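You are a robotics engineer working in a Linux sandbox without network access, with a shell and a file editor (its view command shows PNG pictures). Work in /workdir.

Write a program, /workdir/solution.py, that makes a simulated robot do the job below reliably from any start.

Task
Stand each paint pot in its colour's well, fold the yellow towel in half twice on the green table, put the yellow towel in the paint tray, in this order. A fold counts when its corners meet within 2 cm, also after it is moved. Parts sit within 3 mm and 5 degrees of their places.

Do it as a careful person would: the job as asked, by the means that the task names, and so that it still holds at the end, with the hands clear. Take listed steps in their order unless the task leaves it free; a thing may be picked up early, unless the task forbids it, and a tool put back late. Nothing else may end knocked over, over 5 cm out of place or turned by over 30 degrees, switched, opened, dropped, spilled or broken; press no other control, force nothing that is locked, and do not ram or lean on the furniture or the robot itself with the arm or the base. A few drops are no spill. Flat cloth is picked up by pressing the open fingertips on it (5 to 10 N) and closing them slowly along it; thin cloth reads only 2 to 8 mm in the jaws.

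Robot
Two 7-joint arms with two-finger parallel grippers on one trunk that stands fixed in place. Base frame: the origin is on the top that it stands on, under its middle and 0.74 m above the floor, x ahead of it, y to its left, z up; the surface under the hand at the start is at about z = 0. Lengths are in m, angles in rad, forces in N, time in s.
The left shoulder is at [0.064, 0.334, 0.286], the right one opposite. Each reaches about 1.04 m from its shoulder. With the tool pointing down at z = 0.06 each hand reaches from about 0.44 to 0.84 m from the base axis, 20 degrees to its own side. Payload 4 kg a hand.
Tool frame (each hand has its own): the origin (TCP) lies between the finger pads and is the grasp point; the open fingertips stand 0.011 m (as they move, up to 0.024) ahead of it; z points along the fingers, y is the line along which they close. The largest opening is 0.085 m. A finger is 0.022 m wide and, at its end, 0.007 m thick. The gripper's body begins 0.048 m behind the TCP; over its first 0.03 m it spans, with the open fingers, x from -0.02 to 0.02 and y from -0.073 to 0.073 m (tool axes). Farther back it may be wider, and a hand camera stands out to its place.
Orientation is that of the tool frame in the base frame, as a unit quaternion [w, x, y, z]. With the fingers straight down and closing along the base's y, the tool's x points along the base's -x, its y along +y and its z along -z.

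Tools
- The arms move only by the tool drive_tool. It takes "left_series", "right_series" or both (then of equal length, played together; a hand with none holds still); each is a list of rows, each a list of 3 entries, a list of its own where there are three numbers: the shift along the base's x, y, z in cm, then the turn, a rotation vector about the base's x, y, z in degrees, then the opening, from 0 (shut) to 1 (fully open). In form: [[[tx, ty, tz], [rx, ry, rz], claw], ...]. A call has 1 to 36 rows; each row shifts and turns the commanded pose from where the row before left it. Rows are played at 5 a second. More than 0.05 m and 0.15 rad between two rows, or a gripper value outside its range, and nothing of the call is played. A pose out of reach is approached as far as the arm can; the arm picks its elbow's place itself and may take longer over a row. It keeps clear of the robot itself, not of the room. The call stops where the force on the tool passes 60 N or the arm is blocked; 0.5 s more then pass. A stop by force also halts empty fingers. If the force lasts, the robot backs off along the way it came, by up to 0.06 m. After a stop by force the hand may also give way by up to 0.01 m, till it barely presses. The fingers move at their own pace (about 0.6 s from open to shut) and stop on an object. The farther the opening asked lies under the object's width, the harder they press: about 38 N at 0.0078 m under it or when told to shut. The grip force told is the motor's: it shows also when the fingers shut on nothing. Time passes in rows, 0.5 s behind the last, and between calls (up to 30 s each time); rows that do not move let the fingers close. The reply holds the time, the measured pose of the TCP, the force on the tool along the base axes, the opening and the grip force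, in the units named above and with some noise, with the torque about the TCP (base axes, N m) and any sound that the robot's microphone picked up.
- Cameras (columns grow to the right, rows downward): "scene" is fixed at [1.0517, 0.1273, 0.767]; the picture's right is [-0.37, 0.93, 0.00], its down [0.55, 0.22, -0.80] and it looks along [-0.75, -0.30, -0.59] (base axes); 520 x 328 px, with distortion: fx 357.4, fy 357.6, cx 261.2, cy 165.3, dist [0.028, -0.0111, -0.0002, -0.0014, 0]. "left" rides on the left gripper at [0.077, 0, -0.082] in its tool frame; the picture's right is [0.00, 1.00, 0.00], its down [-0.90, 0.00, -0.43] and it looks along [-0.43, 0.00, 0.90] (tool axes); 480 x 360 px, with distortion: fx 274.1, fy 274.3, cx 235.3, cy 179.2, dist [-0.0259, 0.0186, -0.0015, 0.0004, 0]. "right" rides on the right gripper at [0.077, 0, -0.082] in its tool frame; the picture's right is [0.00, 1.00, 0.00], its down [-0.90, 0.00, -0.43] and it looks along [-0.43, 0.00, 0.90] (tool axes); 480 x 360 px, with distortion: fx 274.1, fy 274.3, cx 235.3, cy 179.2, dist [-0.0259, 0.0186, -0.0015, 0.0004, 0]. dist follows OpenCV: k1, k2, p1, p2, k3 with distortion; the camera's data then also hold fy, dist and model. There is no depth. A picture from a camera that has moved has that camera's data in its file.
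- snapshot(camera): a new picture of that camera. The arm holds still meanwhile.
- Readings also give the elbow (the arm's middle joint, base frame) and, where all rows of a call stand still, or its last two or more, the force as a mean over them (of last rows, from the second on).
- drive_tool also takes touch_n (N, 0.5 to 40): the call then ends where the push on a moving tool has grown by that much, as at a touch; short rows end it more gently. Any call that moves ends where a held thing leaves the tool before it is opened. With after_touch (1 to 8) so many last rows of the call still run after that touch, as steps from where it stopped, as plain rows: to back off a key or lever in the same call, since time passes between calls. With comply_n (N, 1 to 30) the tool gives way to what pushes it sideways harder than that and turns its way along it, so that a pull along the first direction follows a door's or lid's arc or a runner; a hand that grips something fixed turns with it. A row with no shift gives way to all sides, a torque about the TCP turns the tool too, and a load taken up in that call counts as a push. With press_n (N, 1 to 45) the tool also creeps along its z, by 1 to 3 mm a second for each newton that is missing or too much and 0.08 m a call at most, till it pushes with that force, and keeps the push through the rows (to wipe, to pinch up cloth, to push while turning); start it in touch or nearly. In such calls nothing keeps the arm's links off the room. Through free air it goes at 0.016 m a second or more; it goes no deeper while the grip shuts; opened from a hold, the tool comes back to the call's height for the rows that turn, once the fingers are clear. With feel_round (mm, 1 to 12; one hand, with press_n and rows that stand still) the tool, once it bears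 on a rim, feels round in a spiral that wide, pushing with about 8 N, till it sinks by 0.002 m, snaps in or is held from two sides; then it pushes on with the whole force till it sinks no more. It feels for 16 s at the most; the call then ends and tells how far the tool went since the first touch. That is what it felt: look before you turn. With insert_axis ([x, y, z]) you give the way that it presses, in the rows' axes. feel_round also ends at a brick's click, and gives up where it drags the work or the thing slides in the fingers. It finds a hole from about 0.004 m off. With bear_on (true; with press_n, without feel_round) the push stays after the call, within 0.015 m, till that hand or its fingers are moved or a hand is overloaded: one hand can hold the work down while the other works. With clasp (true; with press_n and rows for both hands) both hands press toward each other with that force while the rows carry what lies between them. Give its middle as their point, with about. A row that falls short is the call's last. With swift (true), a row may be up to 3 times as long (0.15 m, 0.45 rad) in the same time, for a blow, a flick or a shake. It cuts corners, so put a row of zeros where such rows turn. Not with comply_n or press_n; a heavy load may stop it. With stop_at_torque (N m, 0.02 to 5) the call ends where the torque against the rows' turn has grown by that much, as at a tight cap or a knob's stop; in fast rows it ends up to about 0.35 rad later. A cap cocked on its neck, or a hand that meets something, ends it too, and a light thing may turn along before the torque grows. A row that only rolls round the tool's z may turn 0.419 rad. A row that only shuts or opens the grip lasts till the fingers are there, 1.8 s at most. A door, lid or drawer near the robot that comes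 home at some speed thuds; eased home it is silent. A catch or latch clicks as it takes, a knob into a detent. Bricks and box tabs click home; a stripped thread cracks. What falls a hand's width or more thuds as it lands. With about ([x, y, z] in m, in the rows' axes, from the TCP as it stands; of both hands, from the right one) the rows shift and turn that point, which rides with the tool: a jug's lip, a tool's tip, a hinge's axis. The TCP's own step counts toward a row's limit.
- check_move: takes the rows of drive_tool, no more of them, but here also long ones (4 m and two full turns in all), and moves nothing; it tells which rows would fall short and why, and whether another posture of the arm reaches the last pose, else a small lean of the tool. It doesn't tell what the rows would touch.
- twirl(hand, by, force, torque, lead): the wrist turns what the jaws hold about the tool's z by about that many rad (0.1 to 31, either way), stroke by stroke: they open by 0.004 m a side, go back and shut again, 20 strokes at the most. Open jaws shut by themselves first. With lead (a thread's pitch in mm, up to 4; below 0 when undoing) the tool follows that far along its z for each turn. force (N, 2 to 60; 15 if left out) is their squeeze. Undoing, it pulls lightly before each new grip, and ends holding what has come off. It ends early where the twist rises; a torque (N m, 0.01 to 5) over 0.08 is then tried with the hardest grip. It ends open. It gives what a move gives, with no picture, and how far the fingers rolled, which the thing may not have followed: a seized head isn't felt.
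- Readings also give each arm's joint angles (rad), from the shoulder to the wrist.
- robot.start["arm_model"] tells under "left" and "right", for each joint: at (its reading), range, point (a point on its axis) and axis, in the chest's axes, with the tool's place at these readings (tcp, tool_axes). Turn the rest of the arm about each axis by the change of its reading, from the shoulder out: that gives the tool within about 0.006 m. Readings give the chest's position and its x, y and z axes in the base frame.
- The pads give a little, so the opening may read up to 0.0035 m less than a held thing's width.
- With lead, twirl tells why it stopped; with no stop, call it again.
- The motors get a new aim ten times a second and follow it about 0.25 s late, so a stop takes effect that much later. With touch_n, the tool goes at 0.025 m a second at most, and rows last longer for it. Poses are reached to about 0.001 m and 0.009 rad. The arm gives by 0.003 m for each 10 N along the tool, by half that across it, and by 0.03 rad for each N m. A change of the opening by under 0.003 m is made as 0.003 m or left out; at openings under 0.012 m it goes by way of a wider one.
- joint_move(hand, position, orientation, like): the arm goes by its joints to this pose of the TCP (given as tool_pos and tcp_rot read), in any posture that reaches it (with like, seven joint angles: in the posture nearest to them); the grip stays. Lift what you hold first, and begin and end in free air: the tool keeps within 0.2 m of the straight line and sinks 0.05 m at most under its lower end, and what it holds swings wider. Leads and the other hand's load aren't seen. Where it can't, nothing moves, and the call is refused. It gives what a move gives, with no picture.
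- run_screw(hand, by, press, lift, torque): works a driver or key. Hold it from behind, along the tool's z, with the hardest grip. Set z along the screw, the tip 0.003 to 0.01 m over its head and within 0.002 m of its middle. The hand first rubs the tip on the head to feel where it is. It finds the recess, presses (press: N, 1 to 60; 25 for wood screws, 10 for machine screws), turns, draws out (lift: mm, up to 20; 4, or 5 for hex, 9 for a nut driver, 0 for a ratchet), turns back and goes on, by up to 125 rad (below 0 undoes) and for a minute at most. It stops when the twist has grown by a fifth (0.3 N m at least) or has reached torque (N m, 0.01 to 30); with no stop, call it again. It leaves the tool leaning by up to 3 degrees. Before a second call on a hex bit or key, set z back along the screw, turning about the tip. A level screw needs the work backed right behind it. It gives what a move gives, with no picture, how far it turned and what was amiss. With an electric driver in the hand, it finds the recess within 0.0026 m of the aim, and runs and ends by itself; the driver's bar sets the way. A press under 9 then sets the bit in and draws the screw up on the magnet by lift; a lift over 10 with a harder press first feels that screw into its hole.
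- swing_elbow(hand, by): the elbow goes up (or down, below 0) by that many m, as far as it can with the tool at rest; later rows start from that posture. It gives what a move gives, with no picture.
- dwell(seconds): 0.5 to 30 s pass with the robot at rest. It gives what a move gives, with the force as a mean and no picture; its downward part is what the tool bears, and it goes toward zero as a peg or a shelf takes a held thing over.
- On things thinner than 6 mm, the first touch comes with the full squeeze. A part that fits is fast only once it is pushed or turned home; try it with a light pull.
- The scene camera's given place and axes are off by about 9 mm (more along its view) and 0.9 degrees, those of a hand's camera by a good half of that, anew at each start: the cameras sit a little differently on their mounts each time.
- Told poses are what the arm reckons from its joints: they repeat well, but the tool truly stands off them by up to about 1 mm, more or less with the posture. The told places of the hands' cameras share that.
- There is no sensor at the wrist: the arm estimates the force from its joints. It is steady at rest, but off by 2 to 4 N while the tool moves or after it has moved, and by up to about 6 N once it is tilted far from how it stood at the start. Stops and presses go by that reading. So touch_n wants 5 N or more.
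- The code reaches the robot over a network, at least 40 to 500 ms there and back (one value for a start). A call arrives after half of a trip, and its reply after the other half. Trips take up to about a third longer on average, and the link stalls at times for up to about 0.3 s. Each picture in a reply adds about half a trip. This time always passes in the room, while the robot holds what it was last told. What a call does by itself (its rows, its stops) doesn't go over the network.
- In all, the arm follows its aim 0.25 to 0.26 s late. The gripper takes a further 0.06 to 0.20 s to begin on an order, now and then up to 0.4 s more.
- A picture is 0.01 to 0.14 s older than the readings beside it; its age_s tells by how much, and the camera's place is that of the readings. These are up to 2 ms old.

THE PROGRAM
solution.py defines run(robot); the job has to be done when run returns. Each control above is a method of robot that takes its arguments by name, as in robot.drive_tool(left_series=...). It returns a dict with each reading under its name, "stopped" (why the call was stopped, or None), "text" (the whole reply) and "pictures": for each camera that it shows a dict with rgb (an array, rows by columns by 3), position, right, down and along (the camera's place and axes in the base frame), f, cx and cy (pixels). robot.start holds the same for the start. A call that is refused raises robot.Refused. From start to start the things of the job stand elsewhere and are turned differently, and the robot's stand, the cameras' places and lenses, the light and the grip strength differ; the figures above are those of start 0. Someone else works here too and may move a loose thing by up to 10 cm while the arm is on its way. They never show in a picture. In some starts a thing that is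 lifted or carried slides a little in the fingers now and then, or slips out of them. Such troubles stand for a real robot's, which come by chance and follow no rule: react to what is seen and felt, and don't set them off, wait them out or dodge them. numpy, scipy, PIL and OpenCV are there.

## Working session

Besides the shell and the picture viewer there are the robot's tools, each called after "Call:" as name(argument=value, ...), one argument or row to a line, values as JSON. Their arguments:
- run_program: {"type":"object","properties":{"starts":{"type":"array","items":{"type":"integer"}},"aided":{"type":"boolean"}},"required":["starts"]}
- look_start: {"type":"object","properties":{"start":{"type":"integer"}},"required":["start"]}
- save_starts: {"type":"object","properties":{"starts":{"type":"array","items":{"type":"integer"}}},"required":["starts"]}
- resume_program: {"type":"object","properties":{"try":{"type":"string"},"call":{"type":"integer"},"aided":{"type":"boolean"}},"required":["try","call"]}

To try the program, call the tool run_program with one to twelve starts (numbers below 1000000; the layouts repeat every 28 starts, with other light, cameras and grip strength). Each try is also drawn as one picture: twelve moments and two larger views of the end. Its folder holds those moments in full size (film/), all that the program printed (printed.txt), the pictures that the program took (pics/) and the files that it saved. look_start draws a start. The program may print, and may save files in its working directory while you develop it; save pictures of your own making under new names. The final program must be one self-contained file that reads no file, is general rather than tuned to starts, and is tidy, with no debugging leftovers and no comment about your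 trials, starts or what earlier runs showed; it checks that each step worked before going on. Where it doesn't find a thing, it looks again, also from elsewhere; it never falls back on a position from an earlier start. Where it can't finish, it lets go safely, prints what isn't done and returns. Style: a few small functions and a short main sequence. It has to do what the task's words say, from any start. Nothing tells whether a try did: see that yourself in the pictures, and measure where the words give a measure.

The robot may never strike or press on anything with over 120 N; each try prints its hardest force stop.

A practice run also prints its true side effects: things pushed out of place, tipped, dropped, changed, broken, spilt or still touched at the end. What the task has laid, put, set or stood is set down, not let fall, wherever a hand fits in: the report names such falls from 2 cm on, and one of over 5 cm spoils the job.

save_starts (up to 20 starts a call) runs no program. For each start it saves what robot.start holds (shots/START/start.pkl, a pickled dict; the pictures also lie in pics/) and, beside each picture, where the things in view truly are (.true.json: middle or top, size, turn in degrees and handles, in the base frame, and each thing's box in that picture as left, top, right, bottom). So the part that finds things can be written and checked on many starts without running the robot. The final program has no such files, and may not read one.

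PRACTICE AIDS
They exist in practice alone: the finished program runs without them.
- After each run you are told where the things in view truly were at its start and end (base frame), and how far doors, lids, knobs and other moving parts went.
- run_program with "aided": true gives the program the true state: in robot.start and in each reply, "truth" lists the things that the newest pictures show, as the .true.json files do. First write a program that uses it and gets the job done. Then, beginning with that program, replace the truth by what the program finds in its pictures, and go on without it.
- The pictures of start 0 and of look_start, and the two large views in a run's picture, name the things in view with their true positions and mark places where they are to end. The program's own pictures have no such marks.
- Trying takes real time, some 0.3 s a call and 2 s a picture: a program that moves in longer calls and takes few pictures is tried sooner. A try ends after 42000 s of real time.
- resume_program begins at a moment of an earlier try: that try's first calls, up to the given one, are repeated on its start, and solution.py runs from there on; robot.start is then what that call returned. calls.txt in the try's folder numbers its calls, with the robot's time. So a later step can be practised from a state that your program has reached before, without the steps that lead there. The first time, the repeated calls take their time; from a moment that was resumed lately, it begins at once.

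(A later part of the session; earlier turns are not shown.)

View /workdir/viz/a.png

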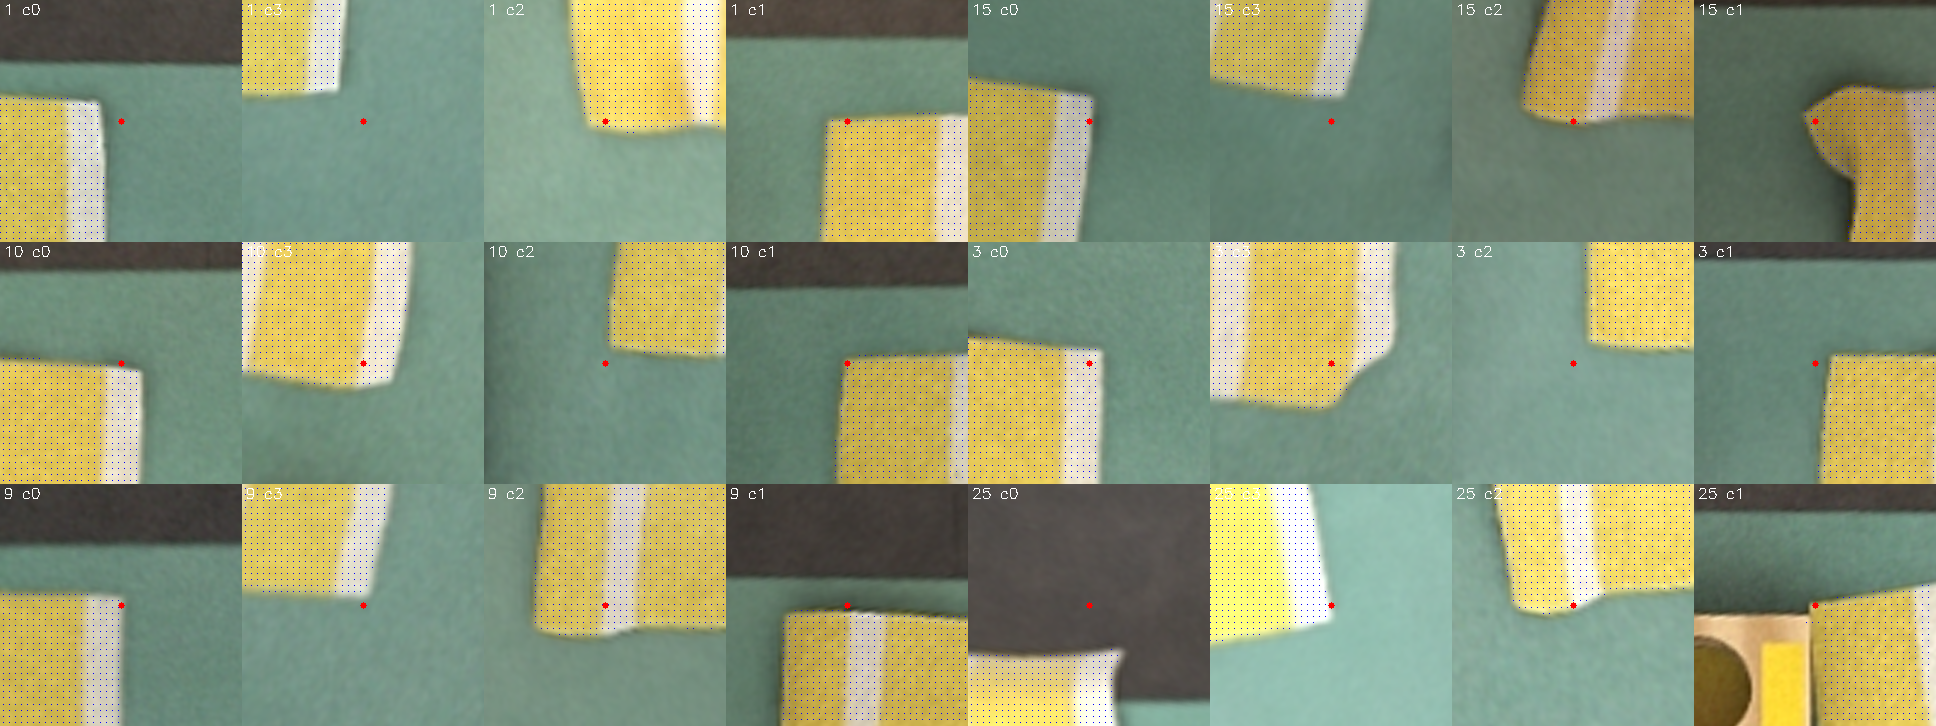

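```bash
cd /workdir; wc -l dev/*.py; cat dev/p1_motion.py
```

```text
    35 dev/base0.py
    85 dev/base1.py
   104 dev/common.py
    29 dev/common2.py
    91 dev/common3.py
    44 dev/devlog.py
    30 dev/exp1.py
    74 dev/exp10.py
    16 dev/exp11.py
    26 dev/exp2.py
    88 dev/exp3.py
   126 dev/exp4.py
   121 dev/exp5.py
   172 dev/exp6.py
   228 dev/exp7.py
    47 dev/exp8.py
    85 dev/exp9.py
    30 dev/fake.py
    32 dev/fake10.py
    24 dev/fake6.py
    32 dev/fake7.py
    18 dev/fake8.py
    27 dev/fake9.py
    75 dev/fakep.py
    40 dev/hooks_pots.py
    17 dev/lab.py
   383 dev/p1_motion.py
   310 dev/p1_old.py
   350 dev/p1_old2.py
   326 dev/p2_vision.py
   494 dev/p3_pots.py
   413 dev/p4_towel.py
    14 dev/pinchlog.py
    61 dev/t_bundle.py
    40 dev/t_bundle2.py
    15 dev/t_cal.py
    15 dev/t_held.py
    40 dev/t_ins.py
    35 dev/t_lying.py
    22 dev/t_outline.py
    45 dev/t_pots.py
    17 dev/t_prof.py
    11 dev/t_scene.py
    26 dev/t_tray.py
    70 dev/viz.py
  4383 total
"""Stand the paint pots in their wells, fold the towel twice and lay it in the tray."""
from collections import namedtuple
from contextlib import suppress
from itertools import product

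import cv2
import numpy as np
from scipy import ndimage
from scipy.optimize import least_squares
from scipy.spatial.transform import Rotation

# A pose is [x, y, z, yaw, tilt, roll] in m and degrees. At yaw 0 the fingers close along the base's y and
# the camera is on the -x side; tilt leans the hand about the closing line (below 0: to the camera's side), and
# roll leans it across that line.

HANDS, SIDE = ("left", "right"), {"left": 1, "right": -1}
SHOULDER = {"left": np.array([0.06, 0.33, 0.286]), "right": np.array([0.06, -0.33, 0.286])}
UPPER_ARM, FOREARM, HAND_LENGTH = 0.4208, 0.3143, 0.3095
FULL_GAP, TIP = 0.085, 0.024
TRAVEL_Z = 0.16


class GiveUp(Exception):
    """A step cannot be finished."""


# ---------------------------------------------------------------- small geometry

def wrap(degrees):
    return (degrees + 180.0) % 360.0 - 180.0


def unit(v):
    return v / np.maximum(np.linalg.norm(v, axis=-1, keepdims=True), 1e-9)


def heading(v):
    return np.degrees(np.arctan2(v[..., 1], v[..., 0]))


def direction(degrees):
    return np.stack([np.cos(np.radians(degrees)), np.sin(np.radians(degrees))], -1)


def left_of(v):
    return np.stack([-v[..., 1], v[..., 0]], -1)


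def distance(a, b):
    return np.linalg.norm(np.asarray(a) - np.asarray(b), axis=-1)


def pose_at(xy, z, yaw, tilt=0.0, roll=0.0):
    return np.array([xy[0], xy[1], z, yaw, tilt, roll], float)


def at_height(pose, z):
    return pose_at(pose, z, *pose[3:])


def lifted(pose, by):
    return at_height(pose, pose[2] + by)


def tool_axes(poses):
    """Rotation matrices whose columns are the tool's x, y and z."""
    turns = Rotation.from_euler("ZYX", np.reshape(poses[..., 3:], (-1, 3)), degrees=True)
    return turns.as_matrix().reshape(poses.shape[:-1] + (3, 3)) * [-1, 1, -1]


def tool_angles(axes, near):
    """Yaw, tilt and roll of a tool frame, with the yaw in the same turn as near."""
    angles = Rotation.from_matrix(axes * [-1, 1, -1]).as_euler("ZYX", degrees=True)
    angles[..., 0] = near + wrap(angles[..., 0] - near)
    return angles


def finger_length(opening):
    """How far the fingertips stand ahead of the TCP; they swing back as they open."""
    return TIP - 0.053 * (1 - np.sqrt(1 - np.clip(0.746 * np.asarray(opening) - 0.088, 0, 1) ** 2))


def with_tips_at(poses, opening=0.0):
    """The poses that bring the fingertips, not the TCP, to the given places."""
    poses = np.array(poses, float)
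    poses[..., :3] -= finger_length(opening) * tool_axes(poses)[..., 2]
    return poses


# ---------------------------------------------------------------- the arms' reach and room

def balls_along(a, b, count, radius):
    """Balls [x, y, z, r] on the line from a to b."""
    a, b = np.asarray(a, float)[..., None, :], np.asarray(b, float)[..., None, :]
    centres = a + (b - a) * np.linspace(0, 1, count)[:, None]
    return np.concatenate([centres, np.full(centres.shape[:-1] + (1,), radius)], -1)


TRUNK = np.vstack([balls_along([-0.008, 0, 0.1], [-0.17, 0, 0.9], 22, 0.028),
                   balls_along([-0.09, 0, 0.082], [0.04, 0, 0.082], 6, 0.034), [[0, 0, 0.02, 0.052]]]
                  + [balls_along(s * [1, 1, 0], s - [0, 0, 0.1], 6, 0.05) for s in SHOULDER.values()]
                  + [balls_along(s - [0, 0, 0.05], s, 2, 0.062) for s in SHOULDER.values()])


def hand_balls(opening):
    """The hand in its tool frame: six balls for the fingers, then body, cameras and wrist."""
    half = opening * FULL_GAP / 2
    sides = [[0, half + 0.003, 0.013, 0.011], [0, half + 0.009, -0.01, 0.013], [0, half + 0.014, -0.036, 0.018],
             [0, 0.045, -0.07, 0.028], [0.06, 0.025, -0.17, 0.03]]
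    middle = [[0.085, 0, -0.092, 0.028], [0, 0, -0.09, 0.04], [0, 0, -0.14, 0.047], [0, 0, -0.19, 0.047],
              [0, 0, -0.25, 0.05], [0, 0, -HAND_LENGTH, 0.06]]
    return np.array([[x, s * y, z, r] for x, y, z, r in sides for s in (1, -1)] + middle)


def carried(poses, local):
    """Points or balls of the tool frame in the base frame."""
    centres = poses[..., None, :3] + np.einsum("...ij,kj->...ki", tool_axes(poses), local[:, :3])
    return np.concatenate([centres, np.broadcast_to(local[:, 3:], centres.shape[:-1] + local[0, 3:].shape)], -1)


def posture(hand, poses):
    """Elbow, wrist and the least angle (degrees) that a joint has to spare, with the elbow up."""
    axes = tool_axes(poses)
    wrist = poses[..., :3] - HAND_LENGTH * axes[..., 2]
    reach = wrist - SHOULDER[hand]
    span = np.linalg.norm(reach, axis=-1)
    outward = unit(reach * [1, 1, 0])
    lift = np.arcsin(reach[..., 2] / span) + np.arccos(
        np.clip((UPPER_ARM ** 2 + span ** 2 - FOREARM ** 2) / (2 * UPPER_ARM * span), -1, 1))
    elbow = SHOULDER[hand] + UPPER_ARM * (np.cos(lift)[..., None] * outward + np.sin(lift)[..., None] * [0, 0, 1])
    forearm = unit(wrist - elbow)
    hinge = unit(np.cross(forearm, axes[..., 2]))

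    def angle(a, b):
        return np.degrees(np.arccos(np.clip(np.sum(a * b, -1), -1, 1)))

    elbow_bend, wrist_bend = angle(unit(elbow - SHOULDER[hand]), forearm), angle(forearm, axes[..., 2])
    spare = [143 - elbow_bend, elbow_bend - 20, 114 - wrist_bend, wrist_bend - 12,
             166 - angle(hinge, -axes[..., 1]), 120 - angle(hinge, np.cross([0, 0, 1], outward)),
             165 - np.abs(heading(outward))]
    return elbow, wrist, np.min(spare, 0)


def arm_balls(hand, poses, opening, elbow=None):
    """Balls that cover the hand (first 16), the forearm (5) and the upper arm (5)."""
    planned_elbow, wrist, _ = posture(hand, poses)
    elbow = planned_elbow if elbow is None else elbow
    return np.concatenate([carried(poses, hand_balls(opening)),
                           balls_along(wrist + 0.2 * (elbow - wrist), elbow, 5, 0.055),
                           balls_along(elbow + 0.15 * (SHOULDER[hand] - elbow),
                                       elbow + 0.85 * (SHOULDER[hand] - elbow), 5, 0.055)], -2)


def ball_gap(a, b):
    """The least gap between two sets of balls."""
    gaps = distance(a[..., :, None, :3], b[..., None, :, :3]) - a[..., :, None, 3] - b[..., None, :, 3]
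    return gaps.min((-1, -2), initial=1.0)


class Rectangle:
    """A level rectangle: its middle, the heading of its own x and its half sizes."""

    def __init__(self, middle, yaw, half):
        self.middle, self.yaw, self.half = np.array(middle, float), float(yaw), np.array(half, float)
        self.axes = np.array([direction(self.yaw), direction(self.yaw + 90.0)])

    def local(self, xy):
        return (np.asarray(xy)[..., :2] - self.middle) @ self.axes.T

    def world(self, local):
        return self.middle + np.asarray(local) @ self.axes

    def place(self):
        return np.r_[self.middle, self.yaw]

    def corners(self):
        return self.world(self.half * [[-1, -1], [1, -1], [1, 1], [-1, 1]])

    def depth(self, xy):
        """How far inside the points lie; below 0 outside."""
        return (self.half - np.abs(self.local(xy))).min(-1)


class Arms:
    """Moves the hands, and keeps them off the trunk, each other, the wall and the things on the table."""

    def __init__(self, robot):
        self.robot = robot
        self.reading = dict(robot.start)
        self.opening = {hand: min(1.0, self.gap(hand) / FULL_GAP) for hand in HANDS}
        self.table = None
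        self.things = {}
        self.load = {}
        self.random = np.random.default_rng(0)

    def gap(self, hand):
        return self.reading[hand + "_finger_gap"]

    def pose(self, hand):
        """Where the hand is; its yaw is counted so that it follows the last joint without a jump."""
        w, x, y, z = self.reading[hand + "_tcp_rot"]
        axes, position = Rotation.from_quat([x, y, z, w]).as_matrix(), np.array(self.reading[hand + "_tool_pos"])
        last_joint = np.degrees(self.reading[hand + "_joint angles"][6]) * -SIDE[hand]
        bearing = heading(position - HAND_LENGTH * axes[:, 2] - SHOULDER[hand])
        return np.r_[position, tool_angles(axes, bearing + 180 + last_joint)]

    def tips(self, hand):
        pose = self.pose(hand)
        return pose[:3] + finger_length(self.opening[hand]) * tool_axes(pose)[:, 2]

    @staticmethod
    def bearing(hand, poses):
        return heading(poses[..., :3] - HAND_LENGTH * tool_axes(poses)[..., 2] - SHOULDER[hand])

    def twist(self, hand, poses):
        """How far the last joint is turned from its middle."""
        return wrap(poses[..., 3] - self.bearing(hand, poses) - 180)

    def unwound(self, hand, pose):
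        """The same pose with the yaw that the last joint can take."""
        return pose_at(pose, pose[2], self.bearing(hand, pose) + 180 + self.twist(hand, pose), *pose[4:])

    def room(self, hand, poses, opening=None, ignore=(), other=None):
        """For each pose the least clearance in m; a joint near its end counts 1 mm a degree.

        other gives the other hand's poses; by default it stays where it is, with False it is left out."""
        poses = np.atleast_2d(poses)
        balls = arm_balls(hand, poses, self.opening[hand] if opening is None else opening)
        gaps = [posture(hand, poses)[2] / 1000, ball_gap(balls[:, :21], TRUNK) - 0.005,
                ball_gap(balls[:, :14], balls[:, 21:]), (balls[:, 6:, 2] - balls[:, 6:, 3]).min(1) - 0.012]
        partner = other_hand(hand)
        if other is None:
            elbow = np.array(self.reading[partner + "_elbow"])
            gaps.append(ball_gap(balls, arm_balls(partner, self.pose(partner), self.opening[partner], elbow)) - 0.02)
        elif other is not False:
            gaps.append(ball_gap(balls, arm_balls(partner, np.atleast_2d(other), self.opening[partner])) - 0.01)
        things = [b for name, b in self.things.items() if name not in ignore]
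        if things:
            gaps.append(ball_gap(balls[:, :16], np.vstack(things)))
        if hand in self.load:
            gaps.append(ball_gap(carried(poses, self.load[hand]), np.vstack(things + [TRUNK])))
        if self.table is not None:
            sill = np.where(balls[..., 2] - balls[..., 3] < 0.14, 0.045, 0.005)
            local = self.table.local(balls)
            gaps.append((local[..., 0] + self.table.half[0] - balls[..., 3] - sill).min(1))
            gaps.append((self.table.half[1] + 0.25 - np.abs(local[..., 1])).min(1))
        return np.min(gaps, 0)

    def line(self, start, goal, count):
        return start + (goal - start) * np.linspace(0, 1, count + 1)[1:, None]

    def arc(self, hand, start, goal):
        """Poses from start to goal that swing about the arm's own foot."""
        ends = np.array([start, goal])
        offset = ends[:, :2] - SHOULDER[hand][:2]
        ends[:, 0], ends[:, 1] = np.linalg.norm(offset, axis=1), heading(offset)
        change = np.abs(ends[1] - ends[0])
        length = np.linalg.norm([change[0], change[2], np.radians(change[1]) * ends[:, 0].max()])
        poses = self.line(ends[0], ends[1], int(max(length / 0.048, np.linalg.norm(change[3:]) / 7.5)) + 1)
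        poses[:, :2] = SHOULDER[hand][:2] + poses[:, :1] * direction(poses[:, 1])
        return poses

    def route(self, hand, goal, lowest=TRAVEL_Z):
        """A clear way to goal: up, round about at a safe height, and down."""
        start, goal = self.pose(hand), self.unwound(hand, goal)
        first, last = at_height(start, max(start[2], lowest)), at_height(goal, max(goal[2], lowest))
        rise = self.line(start, first, int(np.ceil((first[2] - start[2]) / 0.048)))
        fall = self.line(last, goal, int(np.ceil((last[2] - goal[2]) / 0.048)))
        allowed = min(0.0, self.room(hand, np.array([start, first, last])).min() - 0.003)
        found = []
        for attempt in range(400):
            vias = [self.via(hand, first, last, lowest) for _ in range((attempt > 0) + (attempt > 60))]
            stops = [first] + vias + [last]
            path = np.vstack([self.arc(hand, a, b) for a, b in zip(stops, stops[1:])])
            if self.room(hand, path).min() >= allowed:
                found.append(path)
                if attempt == 0 or len(found) == 6:
                    break
        if found:
            return np.vstack([rise, min(found, key=lambda path: len(path) + 100 * path[:, 2].mean()), fall])
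        return None

    def via(self, hand, start, goal, lowest):
        pose = start + (goal - start) * self.random.uniform(0.05, 0.95)
        swing = heading(pose[:2] - SHOULDER[hand][:2]) + self.random.normal(0, 20)
        xy = SHOULDER[hand][:2] + self.random.uniform(0.15, 0.55) * direction(swing)
        return self.unwound(hand, pose_at(xy, lowest + 0.28 * self.random.uniform() ** 3,
                                          pose[3] + self.random.normal(0, 30), *pose[4:] * self.random.uniform()))

    def play(self, paths, openings=None, **options):
        """Drives the hands through lists of poses, a row for each; returns why it stopped, if it did."""
        count = max(len(path) for path in paths.values())
        series, stopped = {}, None
        for hand, path in paths.items():
            path = np.vstack([self.pose(hand), path] + [path[-1:]] * (count - len(path)))
            grips = np.broadcast_to((openings or {}).get(hand, self.opening[hand]), count)
            turns = Rotation.from_matrix(tool_axes(path))
            shifts, turns = 100 * np.diff(path[:, :3], axis=0), (turns[1:] * turns[:-1].inv()).as_rotvec(degrees=True)
            series[hand] = [[shift.round(3).tolist(), turn.round(3).tolist(), float(grip)]
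                            for shift, turn, grip in zip(shifts, turns, grips)]
        for row in range(0, count, 36):
            reply = self.robot.drive_tool(**{h + "_series": s[row:row + 36] for h, s in series.items()}, **options)
            self.reading.update(reply)
            self.opening.update({hand: rows[row:row + 36][-1][2] for hand, rows in series.items()})
            stopped = reply["stopped"] or next((key for key in reply if "out of reach" in key), None)
            if stopped:
                break
        return stopped

    def straight(self, stops, step=0.045):
        """Rows along straight lines through each hand's stops, the hands keeping time with each other."""
        chains = {h: np.array([self.pose(h)] + [self.unwound(h, p) for p in poses]) for h, poses in stops.items()}
        changes = np.abs([np.diff(chain, axis=0) for chain in chains.values()])
        counts = np.maximum(np.linalg.norm(changes[..., :3], axis=-1) / step,
                            changes[..., 3:].sum(-1) / 8.4).max(0).astype(int) + 1
        return {hand: np.vstack([self.line(a, b, n) for a, b, n in zip(chain, chain[1:], counts)])
                for hand, chain in chains.items()}

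    def leaning(self, hand, tips, yaw):
        """The fingertips at a place, the hand leaning along its arm no more than the joints need."""
        leans = np.array(sorted(range(-48, 61, 3), key=abs))
        hinge = np.r_[-left_of(unit(tips[:2] - SHOULDER[hand][:2])), 0]
        axes = Rotation.from_rotvec(leans[:, None] * hinge, degrees=True).as_matrix() @ tool_axes(pose_at(tips, 0, yaw))
        poses = with_tips_at(np.c_[np.tile(tips, (len(leans), 1)), tool_angles(axes, yaw)])
        return poses[np.argmax(np.minimum(posture(hand, poses)[2], 8))]

    def pair_room(self, paths):
        return min(self.room(h, path, other=paths.get(other_hand(h))).min() for h, path in paths.items())

    def move(self, hand, *stops, step=0.045, opening=None, **options):
        return self.play(self.straight({hand: stops}, step), None if opening is None else {hand: opening}, **options)

    def grip(self, openings):
        return self.play(self.straight({hand: [self.pose(hand)] for hand in openings}), openings)

    def travel(self, hand, goal, opening=None, lowest=TRAVEL_Z):
        path = self.route(hand, goal, lowest)
        if path is None:
            return "no clear way"
        return self.play({hand: path}, None if opening is None else {hand: opening})

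    def untwist(self, hand):
        """Brings the elbow back over the arm's foot when it has drifted aside."""
        if abs(self.reading[hand + "_joint angles"][2]) < 0.45 or self.tips(hand)[2] < 0.07:
            return
        pose, side = self.pose(hand), SIDE[hand]
        (elbow, wrist, _), bearing = posture(hand, pose), self.bearing(hand, pose)
        upper, fore = unit(elbow - SHOULDER[hand]), unit(wrist - elbow)
        like = [-side * np.radians(bearing), np.arcsin(upper[:2] @ direction(bearing)), 0, np.arccos(upper @ fore), 0,
                np.arccos(fore @ tool_axes(pose)[:, 2]), -side * np.radians(self.twist(hand, pose))]
        try:
            self.reading.update(self.robot.joint_move(hand=hand, position=self.reading[hand + "_tool_pos"],
                                                      orientation=self.reading[hand + "_tcp_rot"],
                                                      like=[float(angle) for angle in like]))
        except self.robot.Refused:
            pass

    def go(self, hand, goal, opening=None, lowest=TRAVEL_Z):
        """Takes an empty hand to goal with the other one out of its way; returns why it did not get there."""
        self.rest(other_hand(hand))
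        self.untwist(hand)
        stopped = self.travel(hand, goal, opening, lowest)
        if stopped:
            self.travel(hand, self.rest_pose(hand))
            self.untwist(hand)
            stopped = self.travel(hand, goal, opening, lowest)
        return stopped

    def rest_pose(self, hand):
        """Out of the other arm's way, to its own side."""
        side = SIDE[hand]
        poses = np.array([pose_at(SHOULDER[hand][:2] + reach * direction(side * swing), 0.28, side * swing + 180)
                          for swing in (65, 50, 35, 20, 5) for reach in (0.33, 0.27)])
        return poses[np.argmax(self.room(hand, poses, other=False) > 0.004)]

    def rest(self, hand):
        if distance(self.pose(hand)[:3], self.rest_pose(hand)[:3]) > 0.05:
            self.travel(hand, self.rest_pose(hand))
            self.untwist(hand)


def other_hand(hand):
    return HANDS[1 - HANDS.index(hand)]
```

```bash
cd /workdir; cat dev/p2_vision.py
```

```text
# ---------------------------------------------------------------- pictures

# A colour is [log red/green, log green/blue, log brightness], balanced so that the table has TABLE_COLOUR.
TABLE_COLOUR, WOOD_COLOUR = np.array([-0.31, 0.10, 0.0]), np.array([0.11, 0.30, 0.6])
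CLOTH_YELLOW, CLOTH_WHITE = np.array([0.08, 0.72, 0.4]), np.array([0.0, 0.03, 0.5])
UP = np.array([0.0, 0.0, 1.0])


def raised(xy, z):
    xy = np.asarray(xy, float)
    return np.concatenate([xy, np.broadcast_to(z, xy.shape[:-1])[..., None]], -1)


def colour_gap(a, b):
    return np.sqrt((a - b) ** 2 @ np.float32([1, 1, 0.09]))


def is_green(colours):
    return distance(colours[..., :2], TABLE_COLOUR[:2]) < 0.13


def is_yellow(colours):
    return (colours[..., 0] > -0.11) & (colours[..., 1] > 0.4)


def largest_patch(mask):
    labels, _ = ndimage.label(mask)
    return ndimage.binary_fill_holes(labels == 1 + np.argmax(np.bincount(labels.ravel(), minlength=2)[1:]))


def crossing(eye_a, a, eye_b, b):
    """By how much two lines of sight miss each other, and the point between them."""
    rays = unit(np.array([a - eye_a, b - eye_b]))
    lengths = np.linalg.lstsq(np.c_[rays[0], -rays[1]], eye_b - eye_a, rcond=1e-2)[0]
    ends = np.array([eye_a, eye_b]) + lengths[:, None] * rays
    return distance(*ends), ends.mean(0)


class Picture:
    """A picture with its camera; mount corrects the camera's told place (m) and axes (rad), in its own axes."""

    def __init__(self, data, mount=np.zeros(6), hidden=(), balance=(0, 0, 5)):
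        self.data, self.rgb = data, data["rgb"].astype(np.float32)
        self.focal, self.centre = np.array([data["f"], data["fy"]]), np.array([data["cx"], data["cy"]])
        self.remount(mount)
        light = np.log(cv2.GaussianBlur(self.rgb, (0, 0), 0.6) + 8)
        colours = np.stack([light[..., 0] - light[..., 1], light[..., 1] - light[..., 2], light.max(-1)], -1)
        green = (colours[..., 0] < -0.15) & (colours[..., 1] - colours[..., 0] > 0.2) & (colours[..., 2] > 3.9)
        self.balance = np.median(colours[green], 0) - TABLE_COLOUR if green.mean() > 0.05 else np.array(balance)
        self.colours = (colours - self.balance).astype(np.float32)
        self.clear = np.ones(self.rgb.shape[:2], np.float32)
        self.hide(hidden)

    def remount(self, mount):
        told = np.array([self.data[name] for name in ("right", "down", "along")], float)
        self.axes = Rotation.from_rotvec(mount[3:]).as_matrix() @ told
        self.position = self.data["position"] + mount[:3] @ told
        return self

    def hide(self, bodies):
        """Leaves out what lies behind these convex bodies, each given by its corner points."""
        for points in bodies:
            self.clear[self.shadow(points)] = 0

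    def shadow(self, points):
        """The pixels that a convex body covers."""
        mask = np.zeros(self.clear.shape, np.uint8)
        points = points[(points - self.position) @ self.axes[2] > 0.01]
        if len(points) > 2:
            cv2.fillConvexPoly(mask, cv2.convexHull(np.int32(self.pixels(points) * 8)), 1, shift=3)
        return mask > 0

    def pixels(self, points):
        local = (points - self.position) @ self.axes.T
        flat = local[..., :2] / np.maximum(local[..., 2:], 1e-3)
        spread = np.minimum(np.sum(flat ** 2, -1, keepdims=True), 1.6)
        k1, k2, p1, p2, _ = self.data["dist"]
        flat = flat * (1 + k1 * spread + k2 * spread ** 2 + 2 * flat @ [[p2], [p1]]) + spread * [p2, p1]
        return np.clip(flat * self.focal + self.centre, -1e4, 1e4)

    def on_level(self, pixels, z):
        """Where the rays through these pixels meet the height z."""
        lens = np.array([[self.focal[0], 0, self.centre[0]], [0, self.focal[1], self.centre[1]], [0, 0, 1]])
        flat = cv2.undistortPoints(np.reshape(pixels, (-1, 1, 2)).astype(float), lens, np.array(self.data["dist"]))
        rays = raised(flat.reshape(np.shape(pixels)), 1.0) @ self.axes
        return self.position[:2] + rays[..., :2] * (self.position[2] - z) / np.maximum(-rays[..., 2:], 1e-3)

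    @staticmethod
    def read(image, pixels):
        flat = np.float32(pixels).reshape(len(pixels), -1, 2)
        values = cv2.remap(image, flat[..., 0], flat[..., 1], cv2.INTER_LINEAR)
        return values.reshape(pixels.shape[:-1] + image.shape[2:])

    def look_at(self, points):
        """The colours at these points, and whether they are in view."""
        pixels = self.pixels(points)
        return self.read(self.colours, pixels), self.read(self.clear, pixels) > 0.99

    def edge_marks(self, points, tangents, reach):
        """The nearest strong edge across each point's tangent: its pixel, its normal, and if it is in view."""
        pixels = self.pixels(points)
        normals = left_of(unit(self.pixels(points + 1e-3 * tangents) - pixels))
        steps = np.arange(-reach - 1.5, reach + 1.6, 0.5)
        across = pixels[:, None] + steps[:, None] * normals[:, None]
        profile = self.read(self.rgb, across)
        slopes = profile[:, 4:] - profile[:, :-4]
        strength = np.linalg.norm(slopes - 0.6 * slopes.mean(-1, keepdims=True), axis=-1)
        nearness = np.exp(-0.5 * (steps[3:-3] / reach) ** 2)
        best = np.argmax(strength[:, 1:-1] * nearness, 1) + 1
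        before, peak, after = (strength[np.arange(len(best)), best + k] for k in (-1, 0, 1))
        offset = steps[best + 2] + np.clip(0.25 * (before - after) / np.minimum(before + after - 2 * peak, -1e-3),
                                           -0.5, 0.5)
        offset[peak < 5] = np.nan
        return pixels + offset[:, None] * normals, normals, self.read(self.clear, across).min(1) > 0.99


def fit_edges(model, guess, spread, reaches):
    """Fits the numbers of a model to the edges in pictures; also gives the share of edges met, and their count.

    model(numbers) lists a picture, edge points, their tangents and which of them face the camera, for each view."""
    numbers, guess = np.array(guess, float), np.array(guess, float)
    for reach in reaches:
        marks = []
        for picture, points, tangents, facing in model(numbers):
            pixels, normals, in_view = picture.edge_marks(points, tangents, reach)
            marks.append((pixels, normals, in_view & facing))

        def misses(values):
            return np.concatenate([np.sum((view[0].pixels(view[1][used]) - pixels[used]) * normals[used], -1)
                                   for view, (pixels, normals, used) in zip(model(values), marks)])

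        def costs(scaled):
            missed = np.nan_to_num(misses(guess + scaled * spread)) / (0.2 * reach)
            return np.r_[np.sign(missed) * np.sqrt(np.log1p(missed ** 2)), scaled]

        numbers = guess + spread * least_squares(costs, (numbers - guess) / spread, method="lm", max_nfev=150).x
    missed = np.abs(misses(numbers))
    return numbers, np.sum(missed < 1.0) / max(len(missed), 1), len(missed)


def plan_grid(area, step):
    """Points of a rectangle in its own axes."""
    counts = np.round(area.half / step).astype(int)
    return np.mgrid[-counts[0]:counts[0] + 1, -counts[1]:counts[1] + 1].transpose(1, 2, 0) * step


def best_match(picture, evidence, template, size, z, around, yaws, step):
    """The rectangle of the given half size, near the middle of around, where evidence fits a template best."""
    shape = Rectangle([0, 0], 0, np.add(size, 0.03))
    pattern, found = np.float32(template(plan_grid(shape, step))), []
    for yaw in yaws:
        area = Rectangle(around.middle, yaw, shape.half + around.half)
        grid = plan_grid(area, step)
        colours, seen = picture.look_at(raised(area.world(grid), z))
        scores = cv2.matchTemplate(np.float32(evidence(colours) * seen[..., None]), pattern, cv2.TM_CCORR)
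        corner = np.unravel_index(np.argmax(scores), scores.shape)
        middle = grid[tuple(np.add(corner, np.array(pattern.shape[:2]) // 2))]
        found.append((scores.max() / np.abs(pattern).sum(), Rectangle(area.world(middle), wrap(yaw), size)))
    return max(found, key=lambda match: match[0])


# ---------------------------------------------------------------- table, tray and pots

TABLE_HALF, TRAY_HALF, TRAY_TOP, TRAY_FLOOR = (0.34, 0.59), (0.175, 0.136), 0.026, 0.005
WELLS = np.array([[0.038 * (k - 4), -0.101] for k in range(9)])
LABELS, LABEL_HALF, WELL_RADIUS = WELLS * [1, 0] + [0, -0.1275], np.array([0.01395, 0.0064]), 0.0164
POT_HEIGHT, LID_HEIGHT, LID_RADIUS, BODY_RADIUS, CHAMFER = 0.047, 0.0105, 0.0167, 0.0159, 0.0025


def find_table(picture):
    """The table, its x pointing from the robot's stand to its front edge."""
    def green(colours):
        return np.where(is_green(colours), 1.0, -0.5)[..., None]

    def template(grid):
        return np.where(Rectangle([0, 0], 0, TABLE_HALF).depth(grid) > 0, 1.0, -1.0)[..., None]

    _, rough = best_match(picture, green, template, TABLE_HALF, 0, Rectangle([0.2, 0], 0, [0.5, 0.5]),
                          range(-90, 90, 5), 0.015)
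    return best_match(picture, green, template, TABLE_HALF, 0, Rectangle(rough.middle, 0, [0.04, 0.04]),
                      rough.yaw + np.arange(-4, 4.1, 0.5), 0.005)


def find_tray(picture, around, yaws, step):
    """The tray: wood with a row of dark wells, green all round it and nowhere in it."""
    def wood_and_green(colours):
        tint = np.exp(-(distance(colours[..., :2], WOOD_COLOUR[:2]) / 0.22) ** 2)
        wood = np.clip(2 * tint, 0, 1) * np.clip((colours[..., 2] - 0.05) / 0.2, 0, 1)
        return np.stack([2 * wood - 1, 2.0 * is_green(colours) - 1], -1)

    def template(grid):
        depth = Rectangle([0, 0], 0, TRAY_HALF).depth(grid)
        in_well = distance(grid[..., None, :], WELLS).min(-1) < WELL_RADIUS
        return np.stack([np.select([in_well, depth > 0.05, depth > 0], [-3.0, 0.2, 0.7], -0.5),
                         np.select([depth > 0.05, depth > 0], [-0.2, -0.7], 0.7)], -1)

    return best_match(picture, wood_and_green, template, TRAY_HALF, TRAY_TOP, around, yaws, step)


def sides_of(half, count):
    """Points along the four sides of a rectangle about the origin, and their outward normals."""
    normals = np.repeat(direction(np.arange(0, 360, 90)), count, 0)
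    return (normals + left_of(normals) * np.tile(np.linspace(-0.7, 0.7, count), 4)[:, None]) * half, normals


def tray_edges(picture, place, seated=()):
    """Outline, labels and empty wells of a tray that stands at [x, y, yaw], and the lids of the pots in it."""
    tray, ring = Rectangle(place[:2], place[2], TRAY_HALF), direction(np.arange(0, 360, 15))
    label, label_normals = sides_of(LABEL_HALF, 3)
    shapes = [(*sides_of(tray.half, 16), TRAY_TOP)] + [(middle + label, label_normals, TRAY_TOP) for middle in LABELS]
    shapes += [(well + LID_RADIUS * ring[3::6], ring[3::6], TRAY_FLOOR + POT_HEIGHT) if number in seated
               else (well + WELL_RADIUS * ring, ring, TRAY_TOP) for number, well in enumerate(WELLS)]
    points = np.vstack([raised(tray.world(xy), z) for xy, _, z in shapes])
    normals = raised(np.vstack([normals for _, normals, _ in shapes]) @ tray.axes, 0)
    sight = picture.position - points
    facing = (np.sum(sight * normals, -1) < 0) | (np.arange(len(points)) >= len(shapes[0][0]))
    for rise in (0.009, 0.018, 0.026):
        passing = tray.local(points + sight * rise / sight[:, 2:])
        facing &= (distance(passing[:, None], WELLS[list(seated)]).min(1, initial=1) > 0.02) | (points[:, 2] > TRAY_TOP)
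    return picture, points, np.cross(UP, normals), facing


class Pot:
    """A pot's middle and its axis, which points from the foot to the lid."""

    def __init__(self, middle, axis=UP):
        self.middle, self.axis = np.array(middle, float), unit(np.array(axis, float))
        self.across = unit(np.cross(self.axis, [0.6, 0.48, 0.64]))

    def ring(self, count):
        turns = direction(np.arange(count) * 360 / count)
        return turns @ [self.across, np.cross(self.axis, self.across)]

    def rim(self, height, radius, outward):
        return self.middle + (height - POT_HEIGHT / 2) * self.axis + radius * outward

    def hull(self, margin=0.0):
        return np.vstack([self.rim(height, radius + margin, self.ring(16)) for height, radius in (
            (-margin, BODY_RADIUS), (POT_HEIGHT - LID_HEIGHT, LID_RADIUS), (POT_HEIGHT + margin, LID_RADIUS))])

    def balls(self):
        return balls_along(self.rim(0.012, 0, 0), self.rim(0.035, 0, 0), 2, 0.02)

    def edges(self, picture, hidden_below=-1.0):
        """The rims of lid and foot, and the two sides of lid and body as the camera sees them."""
        ring, eye = self.ring(36), picture.position - self.middle
        above, level = eye @ self.axis, np.cross(np.cross(self.axis, eye), self.axis)
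        side_on, lean = abs(above) < 2.5 * np.linalg.norm(level), BODY_RADIUS / max(np.linalg.norm(level), 0.02)
        near_side = (ring @ eye > LID_RADIUS) & side_on
        grazed = [lean * unit(level) + way * np.sqrt(1 - lean ** 2) * np.cross(self.axis, unit(level)) for way in (1, -1)]
        sides = [self.rim(height, BODY_RADIUS if height < 0.035 else LID_RADIUS, outward)
                 for outward in grazed for height in (*np.linspace(0.005, 0.029, 7), 0.04, 0.042, 0.044)]
        points = np.vstack([self.rim(POT_HEIGHT, LID_RADIUS, ring), self.rim(POT_HEIGHT - LID_HEIGHT, LID_RADIUS, ring),
                            self.rim(CHAMFER, BODY_RADIUS, ring), sides])
        facing = np.r_[near_side | (above > POT_HEIGHT / 2), near_side, near_side | (above < -POT_HEIGHT / 2),
                       np.full(len(sides), side_on)]
        tangents = np.vstack([np.cross(self.axis, ring)] * 3 + [np.tile(self.axis, (len(sides), 1))])
        return picture, points, tangents, facing & (points[:, 2] > hidden_below)


def upright(xy):
    return Pot(raised(xy, POT_HEIGHT / 2))


def pot_masks(picture, palette):
    """For each pot the pixels of its colour: all of them, and those that wood or towel explain less well."""
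    shades = [palette, palette * [0.6, 0.6, 1], palette * [0.62, 0.62, 1] - [0.03, 0, 0.5], palette - [0, 0, 0.6]]

    def gaps_to(colours):
        return np.array([colour_gap(picture.colours, np.float32(colour)) for colour in colours])

    gaps = np.min([gaps_to(shade) for shade in shades], 0)
    ground = gaps_to([TABLE_COLOUR, TABLE_COLOUR - [0, 0, 0.6], CLOTH_WHITE]).min(0)
    loose = (gaps == gaps.min(0)) & (gaps < np.minimum(ground, 0.4)) & (picture.clear > 0)
    strict = loose & (gaps < gaps_to([WOOD_COLOUR, WOOD_COLOUR - [0, 0, 0.5], CLOTH_YELLOW]).min(0) - 0.03)
    return np.stack([loose, strict], 1)


def overlap(picture, masks, pot):
    """How well a pot's outline covers the pixels of its colour round about, from 0 to 1."""
    outline, nearby = picture.shadow(pot.hull()), picture.shadow(pot.hull(0.012))
    in_view = outline & (picture.clear > 0)
    return max(np.sum(mask & outline) / max(np.sum(in_view | (mask & nearby)), 0.7 * outline.sum(), 1)
               for mask in masks)


def colour_patches(picture, masks, table):
    """Middles of the patches in the masks that lie on the table and are about as large as a pot."""
    patches = []
    for mask in masks:
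        solid = cv2.morphologyEx(cv2.morphologyEx(np.uint8(mask), cv2.MORPH_CLOSE, None), cv2.MORPH_OPEN, None)
        _, _, stats, centres = cv2.connectedComponentsWithStats(solid)
        middles = raised(picture.on_level(centres, POT_HEIGHT / 2), POT_HEIGHT / 2)
        sizes = stats[:, cv2.CC_STAT_AREA] * (distance(middles, picture.position) / picture.focal[0]) ** 2
        patches += [middle for middle in middles[(sizes > 0.0005) & (sizes < 0.004) & (table.depth(middles) > 0)]
                    if all(distance(middle, known) > 0.006 for known in patches)]
    return patches


def fit_pot(views, make, guess, spread, play=0.008, hidden_below=-1.0):
    """Fits make(numbers), a pot, to pictures with their masks; gives a score from 0 to 1 and the pot."""
    scale = views[0][0].focal[0] / distance(make(np.array(guess)).middle, views[0][0].position)
    numbers, share, count = fit_edges(lambda values: [make(values).edges(view[0], hidden_below) for view in views],
                                      guess, np.array(spread), np.maximum(np.array([play, 0.003, 0.001]) * scale, 2))
    return share * (count > 15) * np.mean([overlap(*view, make(numbers)) for view in views]), make(numbers)


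def best_of(matches):
    return max([(0.0, None), *matches], key=lambda match: match[0])


def standing_pot(picture, masks, table):
    return best_of(fit_pot([(picture, masks)], upright, middle[:2], [0.01] * 2)
                   for middle in colour_patches(picture, masks, table))


def fallen_pot(views, middle):
    """The pot near middle, in whichever way it lies, that two views show."""
    def turned_from(axis):
        start = Pot(middle, axis)
        return lambda numbers: Pot(middle + numbers[:3], axis + numbers[3:] @ start.ring(4)[:2])

    return best_of(fit_pot(views, turned_from(axis), np.zeros(5), [0.008] * 3 + [0.3] * 2)
                   for axis in [UP, -UP, *raised(direction(np.arange(0, 360, 30)), 0)])
```

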